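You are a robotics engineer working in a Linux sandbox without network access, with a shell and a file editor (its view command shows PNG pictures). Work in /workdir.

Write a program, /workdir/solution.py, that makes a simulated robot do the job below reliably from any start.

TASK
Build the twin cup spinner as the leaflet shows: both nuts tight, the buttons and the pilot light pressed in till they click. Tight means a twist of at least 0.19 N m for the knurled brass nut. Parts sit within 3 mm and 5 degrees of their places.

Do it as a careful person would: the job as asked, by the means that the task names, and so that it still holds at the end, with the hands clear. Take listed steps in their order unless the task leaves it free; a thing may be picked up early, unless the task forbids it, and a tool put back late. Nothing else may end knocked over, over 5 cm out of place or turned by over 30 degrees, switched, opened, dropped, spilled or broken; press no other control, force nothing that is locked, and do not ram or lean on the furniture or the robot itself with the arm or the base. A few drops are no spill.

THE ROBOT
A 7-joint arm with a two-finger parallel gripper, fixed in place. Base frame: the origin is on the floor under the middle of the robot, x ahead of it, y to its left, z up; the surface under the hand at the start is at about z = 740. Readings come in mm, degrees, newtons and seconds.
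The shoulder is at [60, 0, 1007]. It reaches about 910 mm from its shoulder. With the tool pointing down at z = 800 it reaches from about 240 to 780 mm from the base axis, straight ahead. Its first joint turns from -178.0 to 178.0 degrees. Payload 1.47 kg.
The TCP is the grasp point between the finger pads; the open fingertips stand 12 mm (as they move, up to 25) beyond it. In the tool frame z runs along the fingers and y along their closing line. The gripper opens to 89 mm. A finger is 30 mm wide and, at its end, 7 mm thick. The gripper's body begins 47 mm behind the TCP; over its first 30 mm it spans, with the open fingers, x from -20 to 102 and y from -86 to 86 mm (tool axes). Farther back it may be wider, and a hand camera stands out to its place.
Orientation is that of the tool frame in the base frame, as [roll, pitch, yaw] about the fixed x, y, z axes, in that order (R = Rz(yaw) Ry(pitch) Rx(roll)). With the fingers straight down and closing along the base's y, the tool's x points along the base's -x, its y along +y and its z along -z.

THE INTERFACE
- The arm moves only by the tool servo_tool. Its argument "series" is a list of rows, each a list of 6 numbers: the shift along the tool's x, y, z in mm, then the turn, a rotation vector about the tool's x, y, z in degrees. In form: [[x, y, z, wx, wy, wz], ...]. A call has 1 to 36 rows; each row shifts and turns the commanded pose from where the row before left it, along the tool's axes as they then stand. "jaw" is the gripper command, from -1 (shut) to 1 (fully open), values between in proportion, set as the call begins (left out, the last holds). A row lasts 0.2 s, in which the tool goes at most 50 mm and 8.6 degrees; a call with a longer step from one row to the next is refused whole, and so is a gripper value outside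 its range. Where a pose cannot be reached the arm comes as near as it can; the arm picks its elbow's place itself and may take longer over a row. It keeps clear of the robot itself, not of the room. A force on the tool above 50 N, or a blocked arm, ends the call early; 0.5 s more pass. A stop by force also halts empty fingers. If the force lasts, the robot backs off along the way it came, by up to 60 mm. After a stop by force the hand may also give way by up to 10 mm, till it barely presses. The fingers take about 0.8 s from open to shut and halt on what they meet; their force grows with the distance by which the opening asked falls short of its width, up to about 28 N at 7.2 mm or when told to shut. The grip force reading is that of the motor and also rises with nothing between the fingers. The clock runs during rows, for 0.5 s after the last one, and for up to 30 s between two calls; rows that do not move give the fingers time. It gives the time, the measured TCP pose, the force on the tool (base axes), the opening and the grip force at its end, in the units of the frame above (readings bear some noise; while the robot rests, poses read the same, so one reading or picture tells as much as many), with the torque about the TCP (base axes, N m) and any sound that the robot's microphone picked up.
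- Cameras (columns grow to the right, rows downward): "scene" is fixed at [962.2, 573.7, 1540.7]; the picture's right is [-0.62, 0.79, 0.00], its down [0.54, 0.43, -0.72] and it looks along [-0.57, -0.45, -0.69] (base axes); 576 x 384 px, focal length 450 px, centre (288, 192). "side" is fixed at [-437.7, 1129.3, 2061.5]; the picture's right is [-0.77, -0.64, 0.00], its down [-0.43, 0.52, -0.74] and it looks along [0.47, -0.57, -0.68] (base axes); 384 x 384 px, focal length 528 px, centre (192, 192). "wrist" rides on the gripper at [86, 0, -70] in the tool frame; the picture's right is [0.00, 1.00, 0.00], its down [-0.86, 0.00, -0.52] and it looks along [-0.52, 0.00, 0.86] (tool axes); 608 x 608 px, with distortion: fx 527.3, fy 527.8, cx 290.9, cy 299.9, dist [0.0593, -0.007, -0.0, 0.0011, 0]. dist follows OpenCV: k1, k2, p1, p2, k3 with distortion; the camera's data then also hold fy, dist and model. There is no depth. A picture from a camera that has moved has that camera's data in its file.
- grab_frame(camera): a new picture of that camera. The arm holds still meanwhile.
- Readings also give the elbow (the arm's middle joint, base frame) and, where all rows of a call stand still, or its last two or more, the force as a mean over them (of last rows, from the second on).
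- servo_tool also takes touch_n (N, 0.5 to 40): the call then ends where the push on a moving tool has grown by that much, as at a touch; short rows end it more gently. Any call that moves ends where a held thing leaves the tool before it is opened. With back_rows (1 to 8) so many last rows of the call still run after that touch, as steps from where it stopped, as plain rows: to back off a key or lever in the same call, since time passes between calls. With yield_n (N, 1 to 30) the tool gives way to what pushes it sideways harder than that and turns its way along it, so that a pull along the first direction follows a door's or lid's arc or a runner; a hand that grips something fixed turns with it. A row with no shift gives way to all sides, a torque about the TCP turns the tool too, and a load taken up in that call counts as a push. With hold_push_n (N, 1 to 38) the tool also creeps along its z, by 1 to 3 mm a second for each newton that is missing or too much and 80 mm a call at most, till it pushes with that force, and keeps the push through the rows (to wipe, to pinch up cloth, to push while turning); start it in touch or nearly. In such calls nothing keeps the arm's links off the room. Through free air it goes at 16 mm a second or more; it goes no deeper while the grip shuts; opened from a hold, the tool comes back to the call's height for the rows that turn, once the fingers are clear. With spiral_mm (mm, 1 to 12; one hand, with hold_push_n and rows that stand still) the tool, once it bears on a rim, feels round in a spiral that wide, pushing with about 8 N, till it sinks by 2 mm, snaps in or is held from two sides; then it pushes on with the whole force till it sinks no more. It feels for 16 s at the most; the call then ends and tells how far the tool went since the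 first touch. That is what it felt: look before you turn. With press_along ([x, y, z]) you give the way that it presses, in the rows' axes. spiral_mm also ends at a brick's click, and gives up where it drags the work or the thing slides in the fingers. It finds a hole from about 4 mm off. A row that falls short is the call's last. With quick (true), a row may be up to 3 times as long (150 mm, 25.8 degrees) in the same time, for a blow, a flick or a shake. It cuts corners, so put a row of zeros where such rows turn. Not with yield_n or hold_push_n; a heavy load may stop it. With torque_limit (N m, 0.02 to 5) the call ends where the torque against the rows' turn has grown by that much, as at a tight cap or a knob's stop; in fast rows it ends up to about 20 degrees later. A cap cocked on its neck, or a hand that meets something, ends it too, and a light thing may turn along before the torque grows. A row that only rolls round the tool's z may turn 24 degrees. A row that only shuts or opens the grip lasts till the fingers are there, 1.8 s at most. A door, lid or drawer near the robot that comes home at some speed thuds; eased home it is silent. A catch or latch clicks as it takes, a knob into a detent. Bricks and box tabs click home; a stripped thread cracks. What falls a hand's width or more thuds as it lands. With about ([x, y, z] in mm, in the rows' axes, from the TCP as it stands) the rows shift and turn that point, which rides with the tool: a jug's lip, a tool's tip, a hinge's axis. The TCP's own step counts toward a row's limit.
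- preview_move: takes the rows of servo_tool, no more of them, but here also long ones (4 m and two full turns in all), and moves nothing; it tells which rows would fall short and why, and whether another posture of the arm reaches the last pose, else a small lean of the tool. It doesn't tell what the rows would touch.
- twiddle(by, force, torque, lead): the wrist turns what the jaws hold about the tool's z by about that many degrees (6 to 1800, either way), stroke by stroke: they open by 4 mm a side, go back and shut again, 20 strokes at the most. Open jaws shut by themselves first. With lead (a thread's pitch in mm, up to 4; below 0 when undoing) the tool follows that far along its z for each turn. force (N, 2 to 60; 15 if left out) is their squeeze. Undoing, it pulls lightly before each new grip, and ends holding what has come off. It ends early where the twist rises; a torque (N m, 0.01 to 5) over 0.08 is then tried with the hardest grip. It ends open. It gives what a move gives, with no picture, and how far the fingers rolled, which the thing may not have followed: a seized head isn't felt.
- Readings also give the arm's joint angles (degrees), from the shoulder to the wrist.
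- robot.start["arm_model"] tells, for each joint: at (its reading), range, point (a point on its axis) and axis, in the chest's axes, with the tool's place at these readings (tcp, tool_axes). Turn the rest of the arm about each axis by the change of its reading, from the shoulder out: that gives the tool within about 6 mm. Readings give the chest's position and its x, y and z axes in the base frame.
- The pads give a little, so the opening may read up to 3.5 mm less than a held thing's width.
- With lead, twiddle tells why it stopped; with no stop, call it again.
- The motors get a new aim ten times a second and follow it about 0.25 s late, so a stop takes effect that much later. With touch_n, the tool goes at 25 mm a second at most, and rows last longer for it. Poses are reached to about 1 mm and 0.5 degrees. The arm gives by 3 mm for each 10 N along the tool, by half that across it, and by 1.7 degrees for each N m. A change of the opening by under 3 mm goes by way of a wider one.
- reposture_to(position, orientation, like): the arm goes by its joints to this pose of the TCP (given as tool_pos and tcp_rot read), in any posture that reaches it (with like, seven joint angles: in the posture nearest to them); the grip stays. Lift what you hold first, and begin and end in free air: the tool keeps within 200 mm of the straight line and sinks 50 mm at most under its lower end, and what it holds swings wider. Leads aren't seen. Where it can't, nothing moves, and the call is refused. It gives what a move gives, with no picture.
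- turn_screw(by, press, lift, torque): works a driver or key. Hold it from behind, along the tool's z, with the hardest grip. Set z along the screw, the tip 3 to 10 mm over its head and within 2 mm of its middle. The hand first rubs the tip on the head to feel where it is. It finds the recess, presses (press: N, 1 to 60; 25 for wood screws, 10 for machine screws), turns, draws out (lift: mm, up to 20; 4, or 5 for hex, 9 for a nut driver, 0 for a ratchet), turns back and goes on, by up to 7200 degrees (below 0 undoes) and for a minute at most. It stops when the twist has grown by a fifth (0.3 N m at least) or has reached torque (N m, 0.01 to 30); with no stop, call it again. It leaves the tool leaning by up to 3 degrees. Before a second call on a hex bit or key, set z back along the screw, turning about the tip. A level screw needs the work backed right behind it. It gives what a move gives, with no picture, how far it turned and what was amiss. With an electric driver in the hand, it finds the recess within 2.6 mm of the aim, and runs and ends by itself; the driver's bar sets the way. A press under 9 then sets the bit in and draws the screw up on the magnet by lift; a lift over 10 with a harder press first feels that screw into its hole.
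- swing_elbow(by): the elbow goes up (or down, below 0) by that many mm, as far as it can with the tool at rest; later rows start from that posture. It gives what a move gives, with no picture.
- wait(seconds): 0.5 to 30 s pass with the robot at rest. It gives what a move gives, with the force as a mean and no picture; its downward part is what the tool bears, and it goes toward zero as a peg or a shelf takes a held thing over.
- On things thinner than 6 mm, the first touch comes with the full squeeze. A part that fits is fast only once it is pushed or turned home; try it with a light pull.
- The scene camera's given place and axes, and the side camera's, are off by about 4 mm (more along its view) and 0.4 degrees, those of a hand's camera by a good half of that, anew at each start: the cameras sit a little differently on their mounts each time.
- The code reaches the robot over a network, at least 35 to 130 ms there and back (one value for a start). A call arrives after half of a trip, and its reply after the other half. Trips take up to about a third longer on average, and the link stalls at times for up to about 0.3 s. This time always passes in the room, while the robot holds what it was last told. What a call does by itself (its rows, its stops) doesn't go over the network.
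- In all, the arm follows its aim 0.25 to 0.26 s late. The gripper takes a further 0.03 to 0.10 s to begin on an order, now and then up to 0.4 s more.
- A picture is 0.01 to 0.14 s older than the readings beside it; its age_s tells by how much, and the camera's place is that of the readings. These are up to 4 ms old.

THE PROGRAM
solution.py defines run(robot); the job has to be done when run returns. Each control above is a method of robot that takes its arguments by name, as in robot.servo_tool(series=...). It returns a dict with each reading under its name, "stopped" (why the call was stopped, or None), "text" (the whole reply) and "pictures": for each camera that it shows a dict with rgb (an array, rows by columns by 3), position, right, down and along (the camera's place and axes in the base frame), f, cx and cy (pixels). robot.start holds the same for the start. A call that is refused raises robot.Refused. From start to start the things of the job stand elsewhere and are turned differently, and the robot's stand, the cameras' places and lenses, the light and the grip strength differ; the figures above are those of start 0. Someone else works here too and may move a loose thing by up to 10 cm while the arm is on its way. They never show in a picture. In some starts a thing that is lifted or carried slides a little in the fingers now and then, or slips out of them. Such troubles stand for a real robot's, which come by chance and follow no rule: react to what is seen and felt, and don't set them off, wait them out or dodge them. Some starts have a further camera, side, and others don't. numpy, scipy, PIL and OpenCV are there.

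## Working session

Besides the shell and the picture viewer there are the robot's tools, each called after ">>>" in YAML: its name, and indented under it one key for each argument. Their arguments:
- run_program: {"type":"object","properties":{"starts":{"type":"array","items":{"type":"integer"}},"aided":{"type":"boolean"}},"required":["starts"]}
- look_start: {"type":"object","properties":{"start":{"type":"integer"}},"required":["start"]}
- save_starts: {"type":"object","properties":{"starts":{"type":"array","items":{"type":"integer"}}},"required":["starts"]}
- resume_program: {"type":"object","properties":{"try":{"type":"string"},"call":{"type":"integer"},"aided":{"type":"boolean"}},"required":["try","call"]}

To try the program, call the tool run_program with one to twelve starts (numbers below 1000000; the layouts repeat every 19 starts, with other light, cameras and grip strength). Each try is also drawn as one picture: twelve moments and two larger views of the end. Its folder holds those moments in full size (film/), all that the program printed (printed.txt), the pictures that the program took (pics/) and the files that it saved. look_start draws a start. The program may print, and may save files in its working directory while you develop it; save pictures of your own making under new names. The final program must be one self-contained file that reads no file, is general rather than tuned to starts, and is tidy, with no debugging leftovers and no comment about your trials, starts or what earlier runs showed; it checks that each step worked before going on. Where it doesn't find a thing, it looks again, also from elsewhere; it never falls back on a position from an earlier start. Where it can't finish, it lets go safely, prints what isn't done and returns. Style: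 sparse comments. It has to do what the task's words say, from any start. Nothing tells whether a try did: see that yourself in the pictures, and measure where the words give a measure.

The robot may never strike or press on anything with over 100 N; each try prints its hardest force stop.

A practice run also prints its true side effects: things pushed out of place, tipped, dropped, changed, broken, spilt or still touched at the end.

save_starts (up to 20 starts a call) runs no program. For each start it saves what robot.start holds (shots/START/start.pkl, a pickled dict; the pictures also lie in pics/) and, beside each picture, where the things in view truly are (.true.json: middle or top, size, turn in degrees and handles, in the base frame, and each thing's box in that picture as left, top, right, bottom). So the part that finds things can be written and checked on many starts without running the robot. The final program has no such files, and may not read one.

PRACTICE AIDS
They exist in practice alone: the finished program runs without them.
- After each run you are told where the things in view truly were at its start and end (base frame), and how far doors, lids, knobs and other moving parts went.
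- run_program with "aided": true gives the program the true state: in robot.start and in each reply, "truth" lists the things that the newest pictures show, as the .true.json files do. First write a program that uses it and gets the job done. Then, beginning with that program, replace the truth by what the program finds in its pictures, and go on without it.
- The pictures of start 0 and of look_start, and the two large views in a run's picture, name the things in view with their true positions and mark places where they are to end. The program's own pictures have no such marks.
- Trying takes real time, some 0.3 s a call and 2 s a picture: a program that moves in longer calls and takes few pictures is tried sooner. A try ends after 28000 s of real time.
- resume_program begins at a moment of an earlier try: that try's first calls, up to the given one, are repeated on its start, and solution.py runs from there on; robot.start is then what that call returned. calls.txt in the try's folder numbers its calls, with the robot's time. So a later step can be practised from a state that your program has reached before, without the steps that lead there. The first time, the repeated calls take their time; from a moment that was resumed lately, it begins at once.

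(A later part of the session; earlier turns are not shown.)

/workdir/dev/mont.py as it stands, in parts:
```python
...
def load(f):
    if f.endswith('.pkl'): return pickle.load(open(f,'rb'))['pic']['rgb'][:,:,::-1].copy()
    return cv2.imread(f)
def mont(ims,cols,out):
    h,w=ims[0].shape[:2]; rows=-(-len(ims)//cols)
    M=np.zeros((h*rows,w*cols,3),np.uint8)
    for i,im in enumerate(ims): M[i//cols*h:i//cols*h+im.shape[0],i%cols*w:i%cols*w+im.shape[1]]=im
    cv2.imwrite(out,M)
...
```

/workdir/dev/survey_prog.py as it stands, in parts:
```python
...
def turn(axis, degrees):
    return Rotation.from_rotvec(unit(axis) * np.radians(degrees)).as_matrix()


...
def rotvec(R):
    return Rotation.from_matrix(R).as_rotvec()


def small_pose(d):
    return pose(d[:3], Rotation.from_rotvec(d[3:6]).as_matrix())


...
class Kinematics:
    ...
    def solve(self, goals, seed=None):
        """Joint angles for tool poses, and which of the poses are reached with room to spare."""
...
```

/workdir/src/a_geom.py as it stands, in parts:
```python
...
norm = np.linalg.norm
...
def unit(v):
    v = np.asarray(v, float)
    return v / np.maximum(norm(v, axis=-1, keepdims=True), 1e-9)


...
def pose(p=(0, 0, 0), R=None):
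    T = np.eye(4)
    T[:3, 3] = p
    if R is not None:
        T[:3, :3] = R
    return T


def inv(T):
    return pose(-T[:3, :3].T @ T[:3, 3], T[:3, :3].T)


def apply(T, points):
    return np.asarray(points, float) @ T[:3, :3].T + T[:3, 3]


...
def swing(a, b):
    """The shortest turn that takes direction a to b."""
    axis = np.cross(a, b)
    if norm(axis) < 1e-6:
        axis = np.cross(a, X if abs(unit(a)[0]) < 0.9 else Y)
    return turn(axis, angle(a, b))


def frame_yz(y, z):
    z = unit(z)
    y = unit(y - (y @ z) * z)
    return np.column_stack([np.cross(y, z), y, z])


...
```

View /workdir/pics/m1.png

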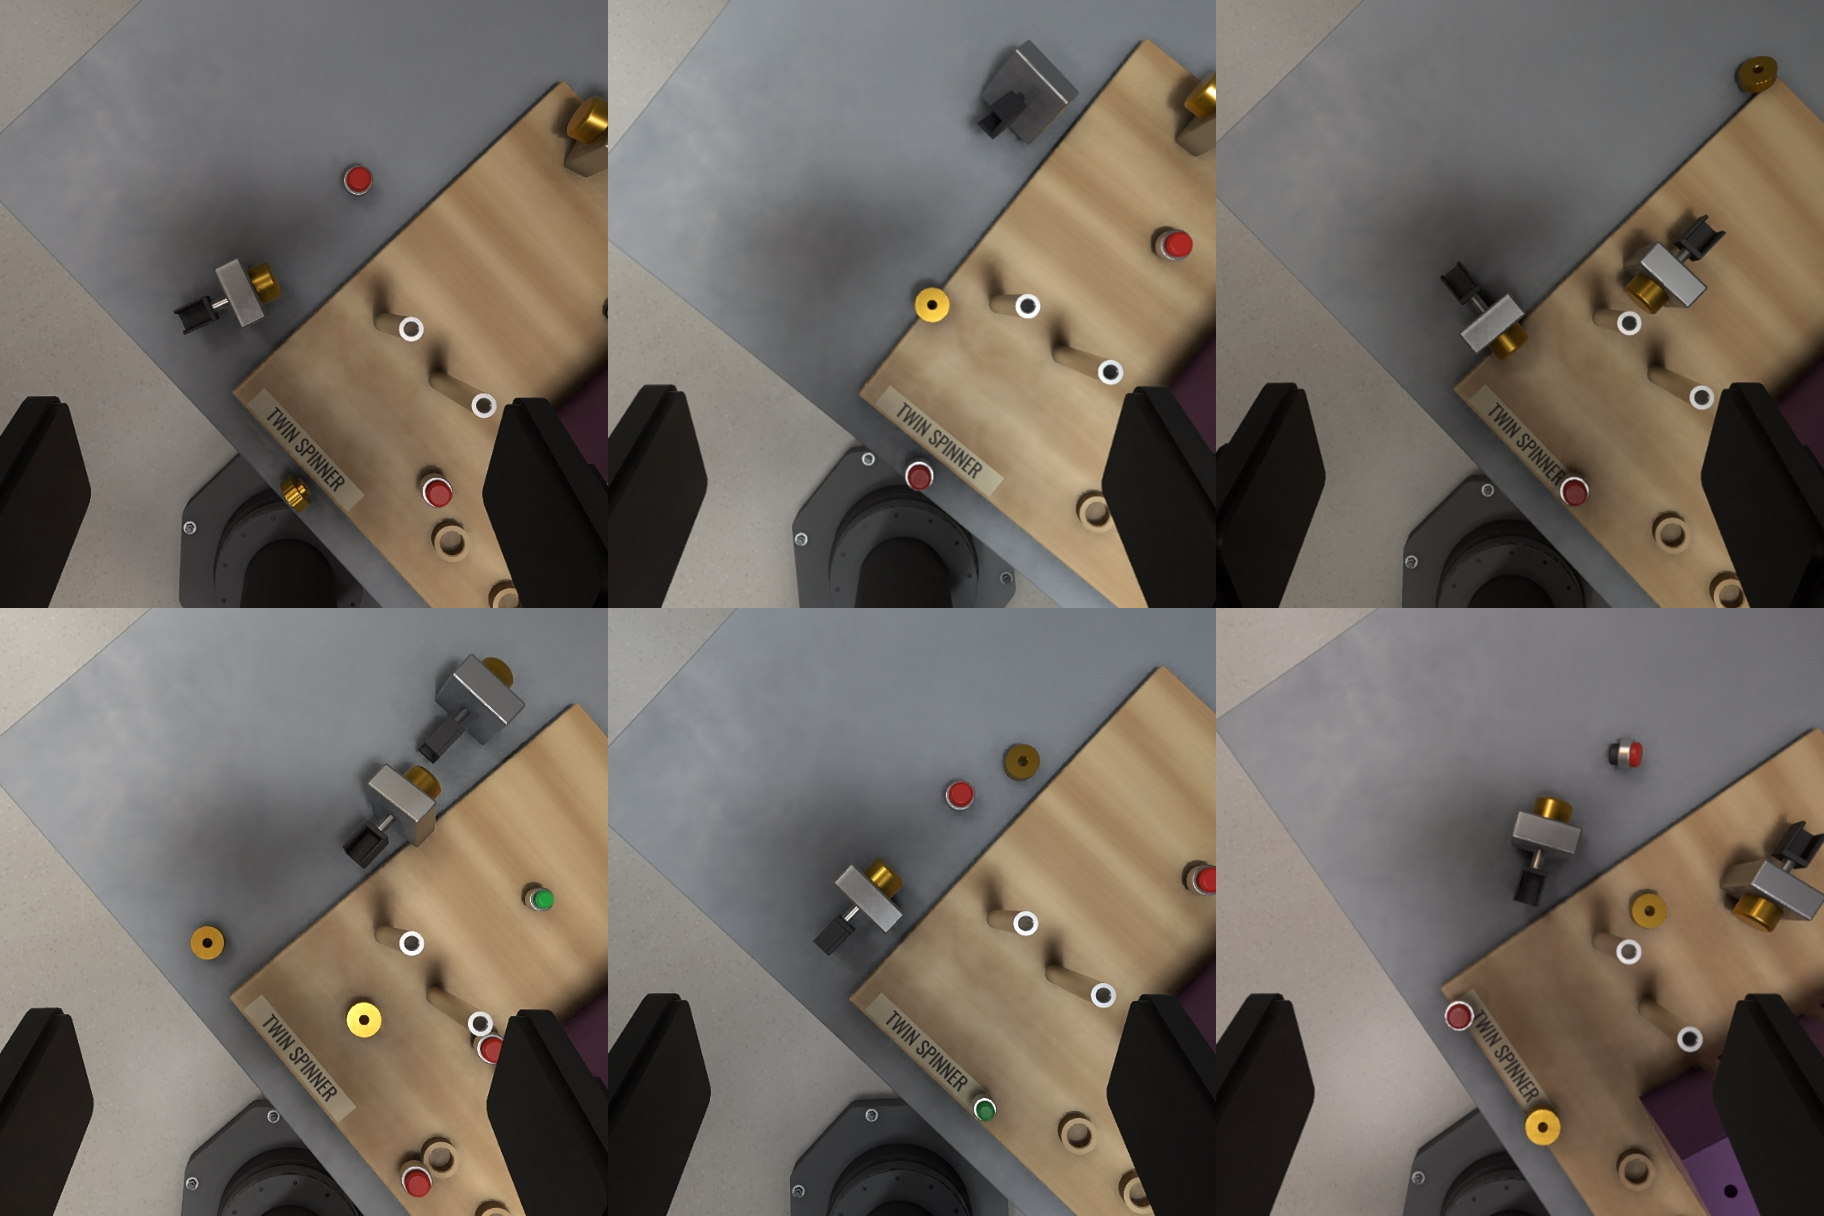

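```bash
cd /workdir; cat > src/b_shape.py <<'E'
# ---------------------------------------------------------------- shapes

def box(xs, ys, zs, stuff):
    low, high = np.sort([xs, ys, zs], 1).T.astype(float)
    return dict(T=pose((low + high) / 2), half=(high - low) / 2, slope=None, stuff=stuff)


def rod(radius, span, stuff, at=(0, 0, 0), axis=Z):
    """A cylinder, or a cone for a pair of radii, over a span of its axis."""
    r0, r1 = np.broadcast_to(radius, 2)
    half = np.array([r0 + r1, r0 + r1, span[1] - span[0]]) / 2
    T = pose(np.array(at) + axis * np.mean(span), swing(Z, axis))
    return dict(T=T, half=half, slope=(r1 - r0) / (2 * half[2]), stuff=stuff)


def walls(at, half, thick, zs, stuff):
    (x, y), (a, b) = at, half
    return [side for s in (-1, 1) for side in (
        box((x + s * a, x + s * (a - thick)), (y - b, y + b), zs, stuff),
        box((x - a + thick / 2, x + a - thick / 2), (y + s * b, y + s * (b - thick)), zs, stuff))]


class Shape:
    """A union of boxes and rods, with points along its edges and over its skin."""

    def __init__(self, solids, pitch):
        self.solids, self.pitch = solids, pitch
        self.R = np.array([s["T"][:3, :3] for s in solids])
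        self.p = np.array([s["T"][:3, 3] for s in solids])
        self.half = np.array([s["half"] for s in solids])
        self.round = np.array([s["slope"] is not None for s in solids])
        self.slope = np.array([s["slope"] or 0.0 for s in solids])
        self.stuff = np.array([s["stuff"] for s in solids] + ["air"])
        self.edge, self.tangent, self.edge_of = self.gather(self.rims)
        self.skin, self.normal, self.skin_of = self.gather(self.faces, lift=0.1)
        self.cloud = np.vstack([self.edge, self.skin])
        self.radius = norm(self.cloud, axis=1).max()

    def steps(self, half, pitch=None):
        n = max(1, int(round(2 * half / (pitch or self.pitch))))
        return ((np.arange(n) + 0.5) / n * 2 - 1) * half

    def ring(self, radius, pitch=None):
        a = self.steps(np.pi * max(radius, 2), pitch) / max(radius, 2)
        return np.column_stack([np.cos(a), np.sin(a), 0 * a])

    def rims(self, half, slope):
        if slope is not None:
            for z in (-half[2], half[2]):
                out = self.ring(half[0], min(self.pitch, half[0] / 2))
                yield out * (half[0] + slope * z) + z * Z, np.cross(Z, out)
            return
        for k, a, b in itertools.product(range(3), (-1, 1), (-1, 1)):
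            along = np.eye(3)[k]
            yield np.outer(self.steps(half[k]), along) + np.roll([0, a, b], k) * half, along

    def faces(self, half, slope):
        pitch = 1.6 * self.pitch
        if slope is not None:
            out = self.ring(half[0], pitch)
            for z in self.steps(half[2], pitch):
                yield out * (half[0] + slope * z) + z * Z, unit(out - slope * Z)
            for s in (-1, 1):
                middle = (half[0] + slope * s * half[2]) / 2
                for r in middle + self.steps(middle, pitch):
                    yield self.ring(r, pitch) * r + s * half[2] * Z, s * Z
            return
        for k, s in itertools.product(range(3), (-1, 1)):
            spans = [[s * half[j]] if j == k else self.steps(half[j], pitch) for j in range(3)]
            yield np.array(list(itertools.product(*spans))), s * np.eye(3)[k]

    def gather(self, source, lift=0.0):
        rows = [(apply(s["T"], p), np.broadcast_to(d, p.shape) @ s["T"][:3, :3].T, np.full(len(p), i))
                for i, s in enumerate(self.solids) for p, d in source(s["half"], s["slope"])]
        points, directions, owner = (np.concatenate(column) for column in zip(*rows))
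        outside = self.distance(points + lift * directions) > (0.01 if lift else -0.1)
        return points[outside], directions[outside], owner[outside]

    def distance(self, points):
        """Signed distance of points from the shape."""
        local = (points[None] - self.p[:, None]) @ self.R
        d = np.abs(local) - self.half[:, None]
        rods = local[self.round]
        d[self.round, :, 0] = (norm(rods[..., :2], axis=2) - self.half[self.round, :1]
                               - self.slope[self.round, None] * np.clip(rods[..., 2], -self.half[self.round, 2:],
                                                                        self.half[self.round, 2:]))
        d[self.round, :, 1] = -1e3
        return (norm(np.maximum(d, 0), axis=2) + np.minimum(d.max(2), 0)).min(0)

    def cast(self, eye, rays, shrink=0.0):
        """For each ray the distance to the first solid it meets, that solid (-1: none) and the face's axis."""
        o = (eye - self.p)[:, None] @ self.R
        d = rays @ self.R
        d[np.abs(d) < 1e-9] = 1e-9
        half = np.maximum(self.half - shrink, 1e-3)[:, None]
        near, far = (-np.sign(d) * half - o) / d, (np.sign(d) * half - o) / d
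        k = self.round
        if k.any():
            o, d, slope = o[k], d[k], self.slope[k, None]
            r, dr = half[k, :, 0] + slope * o[..., 2], slope * d[..., 2]
            a = (d[..., :2] ** 2).sum(2) - dr ** 2
            b = (o[..., :2] * d[..., :2]).sum(2) - r * dr
            square = b * b - a * ((o[..., :2] ** 2).sum(2) - r * r)
            root = np.sqrt(np.maximum(square, 0))
            enter = np.where((a < 0) & (dr < 0), -1e9, (-b - root) / a)
            near[k, :, 0] = near[k, :, 1] = np.where(square < 0, 1e9, enter)
            far[k, :, 0] = far[k, :, 1] = np.where((a < 0) & (dr > 0), 1e8, (-b + root) / a)
        first = near.max(2)
        first[(first > far.min(2)) | (first < 0)] = 1e9
        solid, ray = first.argmin(0), np.arange(len(rays))
        depth = first[solid, ray]
        return depth, np.where(depth < 1e9, solid, -1), near[solid, ray].argmax(1)

    def outline(self, eye, pixel):
        """The edges that show from the eye: points, tangents, the stuff on both sides and their solids."""
        rows = [(self.edge, self.tangent, self.edge_of)]
        for i in np.flatnonzero(self.round & (self.half[:, 2] > 0.3)):
            o, (r, _, h), slope = (eye - self.p[i]) @ self.R[i], self.half[i], self.slope[i]
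            cosine = (r + slope * o[2]) / max(norm(o[:2]), 1e-6)
            for s in (-1, 1) if abs(cosine) < 1 else ():
                a = np.arctan2(o[1], o[0]) + s * np.arccos(cosine)
                out = np.array([np.cos(a), np.sin(a), 0])
                p = (r * out + np.outer(self.steps(h), Z + slope * out)) @ self.R[i].T + self.p[i]
                rows.append((p, np.tile(self.R[i] @ unit(Z + slope * out), (len(p), 1)), np.full(len(p), i)))
        points, tangents, owner = (np.concatenate(column) for column in zip(*rows))
        seen = self.cast(eye, unit(points - eye), 0.08)[0] > norm(points - eye, axis=1) - 0.3
        points, tangents, owner = points[seen], tangents[seen], owner[seen]
        rays = unit(points - eye)
        across = 1.5 * pixel * unit(np.cross(rays, tangents))
        (d0, s0, f0), (d1, s1, f1) = (self.cast(eye, unit(rays + s * across)) for s in (-1, 1))
        sides = np.column_stack([self.stuff[s0], self.stuff[s1]])
        close = [self.stuff[self.cast(eye, unit(rays + s * across))[1]] for s in (-0.15, 0.15)]
        border = (sides[:, 0] != sides[:, 1]) & (close[0] != close[1])
        crease = (sides[:, 0] == sides[:, 1]) & np.isin(sides[:, 0], SHADED) & ((f0 != f1) | (np.abs(d0 - d1) > 6))
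        real = border | crease
        return points[real], tangents[real], sides[real], owner[real]


SHADED = ["steel", "purple", "grey"]


E
cat > src/c_see.py <<'E'
# ---------------------------------------------------------------- pictures

def sample(image, uv):
    flat = np.ascontiguousarray(uv, np.float32).reshape(-1, uv.shape[-2], 2)
    out = cv2.remap(image, flat, None, cv2.INTER_LINEAR, borderMode=cv2.BORDER_REPLICATE)
    return out.reshape(uv.shape[:-1] + image.shape[2:])


class View:
    """A picture with its camera; the camera's mount corrects the place that comes with the picture."""

    def __init__(self, picture, camera, tool=None, width=None):
        self.rgb, self.camera, self.tool, self.width = picture["rgb"], camera, tool, width
        self.given = pose(picture["position"], frame_yz(np.array(picture["down"]), picture["along"]))
        self.focal = np.array([picture["f"], picture.get("fy", picture["f"])])
        self.centre = np.array([picture["cx"], picture["cy"]])
        self.dist = np.array(picture.get("dist", np.zeros(5)), float)
        self.size = np.array(self.rgb.shape[1::-1])
        self.cache = {}

    @property
    def T(self):
        return self.given @ self.camera.mount

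    def pixels(self, local):
        depth = np.maximum(local[..., 2], 5)
        x, y = np.clip(local[..., 0] / depth, -1.5, 1.5), np.clip(local[..., 1] / depth, -1.5, 1.5)
        k1, k2, p1, p2, k3 = self.dist
        r2 = x * x + y * y
        radial = 1 + r2 * (k1 + r2 * (k2 + r2 * k3))
        return np.stack([x * radial + 2 * p1 * x * y + p2 * (r2 + 2 * x * x),
                         y * radial + 2 * p2 * x * y + p1 * (r2 + 2 * y * y)], -1) * self.focal + self.centre

    def project(self, points):
        return self.pixels(apply(inv(self.T), points))

    def rays(self, uv):
        K = np.array([[self.focal[0], 0, self.centre[0]], [0, self.focal[1], self.centre[1]], [0, 0, 1]])
        xy = cv2.undistortPoints(np.array(uv, float).reshape(-1, 1, 2), K, self.dist)[:, 0]
        return unit(np.column_stack([xy, np.ones(len(xy))])) @ self.T[:3, :3].T

    def at_height(self, uv, z):
        rays, eye = self.rays(uv), self.T[:3, 3]
        return eye + rays * ((z - eye[2]) / np.minimum(rays[:, 2], -0.05))[:, None]

    def smooth(self, sigma):
        if sigma not in self.cache:
            self.cache[sigma] = cv2.GaussianBlur(self.rgb.astype(np.float32), (0, 0), sigma)
        return self.cache[sigma]

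    def shows(self, uv):
        return ((uv > 3) & (uv < self.size - 4)).all(-1)
E
cat > dev/tri.py <<'E'
import sys,pickle,types
exec(''.join(open('/workdir/src/'+f).read() for f in('a_geom.py','b_shape.py','c_see.py')))
np.set_printoptions(precision=1,suppress=True,linewidth=150)
cam=types.SimpleNamespace(mount=np.eye(4))
def V(n): return View(pickle.load(open(f'/workdir/runs/003_start0/{n}.pkl','rb'))['pic'],cam)
def tri(*obs):
    A=np.zeros((3,3));b=np.zeros(3)
    for n,uv in obs:
        v=V(n); d=v.rays(uv)[0]; M=np.eye(3)-np.outer(d,d); A+=M; b+=M@v.T[:3,3]
    return np.linalg.solve(A,b)-[500,50,0]
def at(n,z,*uv): return V(n).at_height(uv,z)-[500,50,0]
E
python3 - <<'E'
exec(open('dev/tri.py').read())
print('pocket top near,+y',tri(('pock0',(338,201)),('pock2',(124,283))))
print('pocket top',at('pock0',796,(269,201),(338,201),(336,334),(270,334),(271,526),(334,526),(276,208),(331,327)))
print('plate corner',tri(('pock0',(385,116)),('pock2',(41,172))))
print('stud foot',tri(('pock0',(314,168)),('pock2',(108,219))), 'top',tri(('pock0',(337,134)),('pock2',(53,440))))
print('frames',at('sock0',760,(96,354),(253,354),(254,505),(125,505),(301,354),(451,354),(426,505),(299,505)))
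print('socks foot',at('sock0',756,(100,271),(226,271),(318,271),(445,271)),at('sock0',772,(87,287),(229,287),(96,326),(229,326)))
print('plate',at('sock0',756,(495,508)),at('rol0',756,(510,106)),at('pock2',756,(498,172)))
print('board',at('arm0',752,(90,425)),at('hood0',752,(405,353)),at('mot1',752,(212,296)),'table edge',at('post0',740,(300,70)))
print('leaflet',at('arm0',745,(282,504),(500,490)))
print('arm',at('arm0',782,(93,236),(108,236),(232,236),(443,236),(489,236),(170,192),(170,280),(340,215),(340,255),(470,224),(470,246)))
print('rack',at('arm0',780,(246,208),(269,208),(452,208),(478,208),(447,404)))
print('roller',at('rol0',766,(256,290),(286,290),(326,290),(357,290),(306,279),(306,306),(270,260),(270,322)))
print('post',[tri(('post0',a),('post1',b)) for a,b in [((319,248),(224,343)),((319,270),(246,343)),((318,294),(272,343)),((318,341),(324,343)),((316,384),(372,343))]])
print('rings',at('pock0',758,(283,2),(421,0)),at('post0',758,(548,297)),at('pil1',758,(188,195),(453,200),(130,195),(246,195),(150,195),(226,195)))
E
```

```text
pocket top near,+y [-78.5 132.9 800.2]
pocket top [[-80.1 106.8 796. ]
 [-80.1 133.8 796. ]
 [-26.6 133.9 796. ]
 [-26.6 106.8 796. ]
 [ 59.1 106.7 796. ]
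 [ 59.  134.1 796. ]
 [-77.5 109.5 796. ]
 [-29.5 131.8 796. ]]
plate corner [-116.4  157.3  755.7]
stud foot [-94.4 125.7 757.2] top [-95.4 126.4 871. ]
frames [[ -82.3  -39.4  760. ]
 [ -17.9  -39.4  760. ]
 [ -20.4 -131.   760. ]
 [ -84.1 -130.5  760. ]
 [   2.   -39.4  760. ]
 [  63.6  -39.1  760. ]
 [  64.5 -130.1  760. ]
 [   1.9 -130.9  760. ]]
socks foot [[-75.6  -3.2 756. ]
 [-27.3  -3.1 756. ]
 [  8.2  -3.  756. ]
 [ 56.9  -3.  756. ]] [[-74.8  -1.5 772. ]
 [-24.4  -1.4 772. ]
 [-74.6 -18.  772. ]
 [-25.3 -18.  772. ]]
plate [[ 100.6 -136.4  756. ]] [[-117.1 -135.7  756. ]] [[ 95.1 159.2 756. ]]
board [[ 125.7 -415.2  752. ]] [[124.3 421.6 752. ]] [[-209.   423.2  752. ]] table edge [[-241.7   22.3  740. ]]
leaflet [[ 186.1 -291.9  745. ]
 [ 175.3 -145.8  745. ]]
arm [[   3.  -394.2  782. ]
 [   3.  -386.   782. ]
 [   3.1 -317.7  782. ]
 [   3.8 -201.   782. ]
 [   4.  -175.9  782. ]
 [ -20.8 -350.9  782. ]
 [  27.6 -353.1  782. ]
 [  -8.1 -257.9  782. ]
 [  13.9 -257.6  782. ]
 [  -2.7 -186.6  782. ]
 [   9.4 -185.9  782. ]]
rack [[ -12.2 -309.8  780. ]
 [ -12.1 -297.   780. ]
 [ -11.4 -196.3  780. ]
 [ -11.2 -182.2  780. ]
 [ 101.9 -193.8  780. ]]
roller [[ -66.8 -206.6  766. ]
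 [ -66.8 -198.1  766. ]
 [ -66.8 -186.8  766. ]
 [ -66.8 -178.1  766. ]
 [ -69.9 -192.5  766. ]
 [ -62.2 -192.4  766. ]
 [ -75.3 -202.5  766. ]
 [ -57.6 -202.7  766. ]]
post [array([-191.4,   27.1,  796.2]), array([-185.1,   27.3,  796.3]), array([-177.9,   27.2,  796.2]), array([-163.3,   27.6,  796.3]), array([-149.5,   27.4,  796.3])]
rings [[-163.3  112.   758. ]
 [-163.7  170.8  758. ]] [[-165.8  111.5  758. ]] [[-165.6  228.8  758. ]
 [-167.2  167.5  758. ]
 [-165.7  242.1  758. ]
 [-165.4  215.5  758. ]
 [-165.7  237.5  758. ]
 [-165.5  220.1  758. ]]
```

```bash
cd /workdir; cat > dev/measure.py <<'E'
exec(open('/workdir/dev/tri.py').read())
from scipy.optimize import least_squares
sys.path.insert(0,'/workdir/dev'); from mont import mont
NAMES='plate0 pock0 pock1 post0 rol0 rol1 arm0 arm1 hood0 nut0 but0 pil0 post1 pock2 sock0 rol2 arm2 pan0 mot0 mot1 mot3 tube0 nut1 pil1 plate1 pan1 arm3 pock3 plate2 hood1 tube1'.split()
VS={n:V(n) for n in NAMES}
FM=np.zeros((608,608),np.uint8)
cv2.fillPoly(FM,[np.array([[0,430],[32,385],[84,385],[108,490],[60,608],[0,608]]),np.array([[608,450],[566,385],[515,385],[490,490],[540,608],[608,608]])],1)
def match(shape,T,v,reach):
    C=inv(v.T)@T; eye=inv(C)[:3,3]
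    P,t,sides,own=shape.outline(eye,1/v.focal[0])
    uv=v.pixels(apply(C,P)); tt=unit(v.pixels(apply(C,P+.1*t))-uv); n=np.column_stack([-tt[:,1],tt[:,0]])
    ok=v.shows(uv)&(apply(C,P)[:,2]>30); ok[ok]&=FM[uv[ok,1].astype(int),uv[ok,0].astype(int)]==0
    P,uv,n,tt,sides,own=P[ok],uv[ok],n[ok],tt[ok],sides[ok],own[ok]
    if len(P)==0: return None
    s=np.arange(-reach-1,reach+1.1,.5)
    prof=sum(sample(v.smooth(.8),uv[:,None]+k*tt[:,None]+s[:,None]*n[:,None]) for k in(-1.5,0,1.5))/3
    d=prof[:,2:]-prof[:,:-2]; g=norm(d,axis=2); s=s[1:-1]
    dark=np.isin(sides,['black','hole']); pol=dark[:,0]*1.-dark[:,1]
    g[d.sum(2)*pol[:,None]<0]=0
    peak=np.zeros_like(g,bool); peak[:,1:-1]=(g[:,1:-1]>=g[:,2:])&(g[:,1:-1]>g[:,:-2])
    sc=g*peak*np.exp(-(s/reach)**2*1.5); k=sc.argmax(1); r=np.arange(len(k)); ok=sc[r,k]>3; k=np.clip(k,1,len(s)-2)
    a,b,c=g[r,k-1],g[r,k],g[r,k+1]; off=s[k]+.25*(a-c)/np.minimum(a-2*b+c,-1e-6)
    loc=np.einsum('ni,nij->nj',P-shape.p[own],shape.R[own]); h=shape.half[own].copy(); h[:,:2]+=(shape.slope[own]*loc[:,2])[:,None]
    return dict(v=v,loc=(loc/h)[ok],own=own[ok],q=(uv+off[:,None]*n)[ok],n=n[ok])
def pts(sol,m):
    o=m['own']; half=np.array([s['half'] for s in sol])[o]; Ts=np.array([s['T'] for s in sol])[o]; sl=np.array([s['slope'] or 0 for s in sol])[o]
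    half[:,:2]+=(sl*m['loc'][:,2]*half[:,2])[:,None]
    return np.einsum('nij,nj->ni',Ts[:,:3,:3],m['loc']*half)+Ts[:,:3,3]
def adjust(make,par,insts,pitch,free=(1,1,1,1,1,1),calib=False,reaches=(8,5,3,2,2),prior=3):
    """insts: list of [T, view names]"""
    keys=list(par); p0=np.array([par[k] for k in keys],float); p=p0.copy()
    for reach in reaches:
        sh=Shape(make(**dict(zip(keys,p))),pitch)
        ms=[(i,match(sh,T,VS[n],reach)) for i,(T,ns) in enumerate(insts) for n in ns.split()]; ms=[m for m in ms if m[1]]
        def res(x):
            sol=make(**dict(zip(keys,x[:len(p)]))); M=cam.mount@small_pose(x[-6:]*calib); out=[(x[:len(p)]-p0)/prior,x[len(p):]*1e-2]
            Ts=[T@small_pose(x[len(p)+6*i:][:6]*free) for i,(T,_) in enumerate(insts)]
            for i,m in ms: out.append(((m['v'].pixels(apply(inv(m['v'].given@M)@Ts[i],pts(sol,m)))-m['q'])*m['n']).sum(1))
            return np.concatenate(out)
        r=least_squares(res,np.r_[p,np.zeros(6*len(insts)+6)],loss='cauchy',f_scale=max(.5,reach/4),x_scale='jac',max_nfev=12); x=r.x
        p=x[:len(p)]; cam.mount=cam.mount@small_pose(x[-6:]*calib)
        for i in range(len(insts)): insts[i][0]=insts[i][0]@small_pose(x[len(p)+6*i:][:6]*free)
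    print('med',np.median(np.abs(r.fun)).round(2),len(r.fun),{k:round(float(a),1) for k,a in zip(keys,p)})
    for T,_ in insts: print('  ',T[:3,3],Rotation.from_matrix(T[:3,:3]).as_euler('xyz',degrees=True))
    return Shape(make(**dict(zip(keys,p))),pitch)
def overlay(sh,T,n,size=450,crop=None):
    v=VS[n] if isinstance(n,str) else n; C=inv(v.T)@T; P=sh.outline(inv(C)[:3,3],1/v.focal[0])[0]; uv=v.pixels(apply(C,P)); uv=uv[v.shows(uv)]
    c=(uv.min(0)+uv.max(0))/2; h=(uv.max(0)-uv.min(0)).max()/2+10; k=size/2/h
    im=cv2.warpAffine((255*(v.rgb[:,:,::-1]/255)**.7).astype(np.uint8),np.array([[k,0,k*(h-c[0])],[0,k,k*(h-c[1])]]),(size,size),flags=cv2.INTER_CUBIC)
    for u in (uv-c+h)*k: cv2.circle(im,tuple((u*16).astype(int)),12,(255,255,0),-1,cv2.LINE_AA,4)
    return im
try: cam.mount=np.load('/workdir/dev/mount0.npy')
except Exception: pass
E
python3 - <<'E'
exec(open('dev/measure.py').read())
def plate(px,py,pa,pb,pz,sx,sy,sr,sz,ox,oy,oa,ob,oz,ot,fx,fy,fa,fb,fz,ft,a,y0,y1,top):
    s=[box((-a,a),(y0,y1),(752,top),'amber')]
    for k in(-1,1):
        s+=[box((k*px-pa,k*px+pa),(py-pb,py+pb),(top,pz),'black'),rod(sr,(top,sz),'steel',(k*sx,sy,0))]
        s+=walls((k*ox,oy),(oa,ob),ot,(top,oz),'black')+walls((k*fx,fy),(fa,fb),ft,(top,fz),'black')
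    return s
par=dict(px=42,py=120.3,pa=26.5,pb=13.3,pz=800,sx=85,sy=126,sr=3,sz=871,ox=42,oy=-10,oa=24.5,ob=8,oz=773,ot=3,fx=42,fy=-85,fa=31,fb=45,fz=761,ft=3,a=106,y0=-136,y1=158,top=756)
I=[[pose([490,50,0]),'plate0 pock0 pock1 post0 rol0 rol1 arm0 post1 pock2 sock0 rol2 arm2 plate1 arm3 pock3 plate2']]
sh=adjust(plate,par,I,3,free=np.array([1,0,0,0,0,1]),calib=True,reaches=(10,6,4,3,2,2))
print(cam.mount[:3,3],np.degrees(rotvec(cam.mount[:3,:3]))*10); np.save('dev/mount0.npy',cam.mount)
for n in I[0][1].split():
    m=match(sh,I[0][0],VS[n],2); r=((VS[n].project(apply(I[0][0],pts(sh.solids,m)))-m['q'])*m['n']).sum(1); k=np.abs(r)<1
    print(n,np.linalg.lstsq(m['n'][k],r[k],rcond=None)[0].round(2).tolist(),end='; ')
mont([overlay(sh,I[0][0],n,600) for n in('pock1','sock0','pock3')],3,'pics/m1.png')
E
```

```text
med 0.29 8464 {'px': 42.0, 'py': 118.6, 'pa': 26.3, 'pb': 13.3, 'pz': 800.5, 'sx': 84.1, 'sy': 124.6, 'sr': 2.9, 'sz': 869.9, 'ox': 42.1, 'oy': -11.4, 'oa': 24.4, 'ob': 8.3, 'oz': 771.4, 'ot': 2.7, 'fx': 42.0, 'fy': -85.4, 'fa': 30.7, 'fb': 43.8, 'fz': 762.3, 'ft': 2.7, 'a': 105.3, 'y0': -136.3, 'y1': 155.5, 'top': 757.9}
   [489.2  50.    0. ] [0. 0. 0.]
[-2.2  0.1  0.1] [-2.3  1.8  0.2]
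plate0 [0.23, 0.14]; pock0 [0.37, 0.01]; pock1 [-0.2, 0.04]; post0 [-0.25, 0.29]; rol0 [0.02, -0.2]; rol1 [-0.31, 0.11]; arm0 [0.16, -0.13]; post1 [-0.29, 0.08]; pock2 [-0.31, 0.02]; sock0 [0.16, 0.12]; rol2 [0.32, -0.36]; arm2 [-0.21, -0.23]; plate1 [-0.06, 0.04]; arm3 [0.15, -0.08]; pock3 [-0.08, -0.14]; plate2 [0.15, -0.08]; 
```

View /workdir/pics/m1.png

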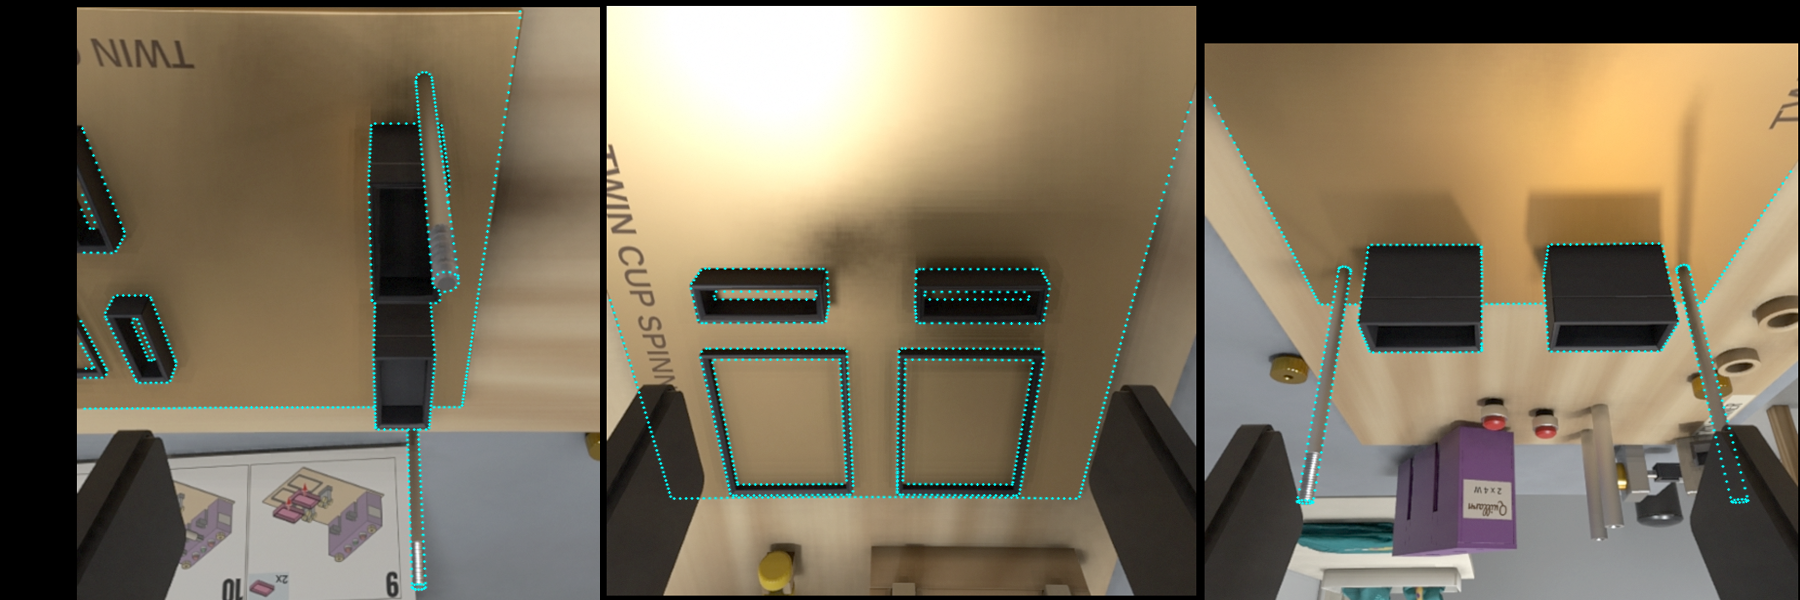

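```bash
cd /workdir; python3 - <<'E'
exec(open('dev/measure.py').read())
ims=[]
def run(name,make,par,I,pitch,free,show,**k):
    print(name); sh=adjust(make,par,I,pitch,free=np.array(free),**k)
    for i,n in show: ims.append(overlay(sh,I[i][0],n,360))
def post(a,b,h,n,c,w):
    return [box((-a,a),(-b,b),(-23,n),'grey'),box((-a,a),(-c+w,c-w),(n-1,h),'grey')]+[box((-a,a),(k*(c+w),k*b),(n-1,h),'grey') for k in(-1,1)]
run('post',post,dict(a=5,b=21,h=23,n=16,c=11,w=3.8),[[pose([330,y,775],turn(Z,-90)),'post0 post1 plate1 plate2 plate0'] for y in(70,0)],1.5,[1,1,1,0,0,0],[(0,'post1'),(1,'post0')],reaches=(5,3,2,2))
def roller(r,h,g,w):
    return [rod(r,(g,h),'yellow'),rod(r,(-h,-g),'yellow'),rod(w,(-g,g),'steel')]
run('roller',roller,dict(r=9,h=13.5,g=5.7,w=3.5),[[pose([435,y,766],turn(X,90)),'rol0 rol1 arm0 arm1 arm3 arm2'] for y in(-145,-205)],1.5,[1,1,1,0,0,0],[(0,'rol0'),(1,'rol1')],reaches=(5,3,2,2))
def arm(s,e,r,f,R,t,r2,z0,z1):
    return [box((-s,s),(-s,s),(z0,e),'steel'),rod(r,(e,f),'white'),rod(R,(f,t),'orange'),rod((R,r2),(t,z1),'orange')]
run('arm',arm,dict(s=6,e=-81,r=11,f=34,R=23.5,t=95,r2=17,z0=-105,z1=105),[[pose([x,-235,782],turn(X,90)),'rol0 rol1 arm0 arm1 arm3 arm2 rol2'] for x in(505,585)],3,[1,1,0,0,0,0],[(0,'arm0'),(1,'arm2')],reaches=(5,3,2,2))
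def motor(x0,x1,cx,cr,cz,sz,u0,u1,uw,uz0,uz1,ut,b,h):
    return [box((x0,x1),(-b,b),(-26,h),'steel'),rod(cr,(cx,x0),'brass',(0,0,cz),X),rod(3.3,(x1,u0),'steel',(0,0,sz),X),
      box((u0,u0+4),(-uw,uw),(uz0,uz1),'black'),box((u0,u1),(-uw,uw),(uz0,uz0+3),'black')]+[box((u0,u1),(k*uw,k*(uw-ut)),(uz0,uz1),'black') for k in(-1,1)]
run('motor',motor,dict(x0=-24,x1=-4,cx=-38,cr=13,cz=8,sz=8,u0=11,u1=38,uw=9.5,uz0=-1,uz1=16,ut=3,b=23,h=26),[[pose([338,518,766],turn(Z,-179)),'mot0 mot1 mot3 tube0 tube1'],[pose([305,435,778],turn(Z,-66)),'mot0 mot1 mot3 tube0 tube1']],2,[1,1,0,0,0,1],[(0,'mot3'),(1,'tube0'),(1,'tube1'),(0,'tube1')],reaches=(8,5,3,2,2))
def hood(a,b,h,hx,hy,hr,bx,by,br,px,pr):
    return [box((-a,a),(-b,b),(-49,h),'purple')]+[rod(r,(h-.01,h+.05),'hole',(x,y,0)) for x,y,r in[(hx,hy,hr),(hx,-hy,hr),(bx,by,br),(bx,-by,br),(px,0,pr)]]
run('hood',hood,dict(a=26.5,b=100,h=49,hx=0,hy=84,hr=3.7,bx=0,by=38,br=8,px=0,pr=6),[[pose([545,502,798],turn(Z,-24)@turn(X,-5)),'hood1 tube1 pock3 plate2 tube0'],[pose([547,498,798],turn(Z,-21)@turn(X,-5)),'hood0']],3,[1,1,1,1,1,1],[(0,'hood1'),(1,'hood0'),(0,'plate2')],reaches=(14,8,5,3,2,2))
def nut(r,h,b): return [rod(r,(-7,h),'brass'),rod(b,(h-.01,h+.05),'hole')]
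run('nut',nut,dict(r=12.5,h=7,b=3.5),[[pose([647,306,747]),'nut0 hood0 but0 pock3 plate2'],[pose([342,310,759]),'nut1 pil1 mot1 tube0']],1.5,[1,1,0,0,0,0],[(1,'nut1')],reaches=(6,4,3,2))
def but(r0,z1,r1,z2,r2,z3,r3,z4): return [rod(r0,(-11,z1),'black'),rod(r1,(z1,z2),'steel'),rod(r2,(z2,z3),'red'),rod((r2,r3),(z3,z4),'red')]
print(tri(('hood0',(273,96)),('tube0',(340,145)))+[500,50,0],tri(('pil1',(296,322)),('mot1',(229,603)))+[500,50,0])
run('but',but,dict(r0=8,z1=-3,r1=11,z2=6,r2=9,z3=10,r3=7,z4=12),[[pose([498,357,763]),'hood0 but0 tube0 tube1 pock3 plate2'],[pose([455,376,763]),'hood0 but0 tube0 tube1 pock3 plate2']],1.5,[1,1,0,0,0,0],[(0,'tube1'),(1,'but0')],reaches=(8,5,3,2,2))
run('pil',but,dict(r0=6,z1=-3,r1=8.5,z2=6,r2=6.5,z3=10,r3=4,z4=13),[[pose([296,250,763]),'pil0 pil1 nut1 plate1 mot1']],1.2,[1,1,0,0,0,0],[(0,'pil1'),(0,'pil0')],reaches=(8,5,3,2,2))
def pan(a,b,t,h): return walls((0,0),(a,b),t,(-8,h),'pink')+[box((-a,a),(-b,b),(-8,-5),'pink')]
run('pan',pan,dict(a=40,b=27,t=3,h=8),[[pose([301,-182,760],turn(Z,-1)),'pan0 pan1 plate1']],2,[1,1,0,0,0,1],[(0,'pan1')],reaches=(5,3,2,2))
def tube(r,b,h): return [rod(r,(-47,h),'steel'),rod(b,(h-.01,h+.05),'hole')]
run('tube',tube,dict(r=6.7,b=4,h=47),[[pose([410,y,799]),'tube0 tube1 mot1 hood1'] for y in(370,430)],2,[1,1,0,0,0,0],[(0,'tube0')],reaches=(5,3,2,2))
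mont(ims,6,'pics/m1.png')
E
```

```text
post
med 0.26 2175 {'a': 4.9, 'b': 20.9, 'h': 22.3, 'n': 15.3, 'c': 10.9, 'w': 3.5}
   [329.   70.6 774.5] [  0.   0. -90.]
   [329.    0.5 774.6] [  0.   0. -90.]
roller
med 0.49 1190 {'r': 8.8, 'h': 13.3, 'g': 6.0, 'w': 3.9}
   [ 434.3 -144.2  765.4] [90.  0.  0.]
   [ 434.3 -204.4  765.5] [90.  0.  0.]
arm
med 0.3 1875 {'s': 5.8, 'e': -80.2, 'r': 10.8, 'f': 34.4, 'R': 23.8, 't': 94.2, 'r2': 18.7, 'z0': -105.6, 'z1': 104.3}
   [ 504.2 -235.   781.7] [90.  0.  0.]
   [ 584.3 -235.   781.6] [90.  0.  0.]
motor
med 0.47 2321 {'x0': -22.4, 'x1': -4.1, 'cx': -38.2, 'cr': 13.6, 'cz': 3.4, 'sz': 5.8, 'u0': 11.2, 'u1': 37.0, 'uw': 9.4, 'uz0': -7.6, 'uz1': 7.7, 'ut': 2.7, 'b': 22.7, 'h': 24.9}
   [336.2 518.5 766. ] [   0.    0. -179.]
   [304.1 434.8 778. ] [  0.    0.  -66.3]
hood
med 0.14 1627 {'a': 26.4, 'b': 99.7, 'h': 52.5, 'hx': 0.1, 'hy': 83.8, 'hr': 3.6, 'bx': 0.0, 'by': 37.8, 'br': 8.1, 'px': 0.0, 'pr': 6.1}
   [543.7 502.4 793.8] [ -4.8  -2.2 -24.3]
   [546.6 498.4 794.2] [ -4.7  -2.3 -21.4]
nut
med 0.35 831 {'r': 12.7, 'h': 6.3, 'b': 3.5}
   [646.1 306.7 747. ] [0. 0. 0.]
   [340.9 310.7 759. ] [0. 0. 0.]
[453.7 380.4 770.9] [294.2 255.5 770.4]
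but
med 0.29 1519 {'r0': 7.6, 'z1': -3.9, 'r1': 10.4, 'z2': 5.0, 'r2': 8.8, 'z3': 8.4, 'r3': 7.4, 'z4': 10.2}
   [496.9 357.7 763. ] [0. 0. 0.]
   [453.9 380.6 763. ] [0. 0. 0.]
pil
med 0.65 230 {'r0': 8.1, 'z1': -4.5, 'r1': 7.2, 'z2': 4.7, 'r2': 5.8, 'z3': 6.4, 'r3': 3.9, 'z4': 11.4}
   [294.6 250.7 763. ] [0. 0. 0.]
pan
med 0.25 339 {'a': 41.1, 'b': 26.5, 't': 3.0, 'h': 7.7}
   [ 301.6 -181.2  760. ] [ 0.   0.  -0.7]
tube
med 0.14 1067 {'r': 7.0, 'b': 4.3, 'h': 46.7}
   [408.9 370.6 799. ] [0. 0. 0.]
   [408.9 430.5 799. ] [0. 0. 0.]
```

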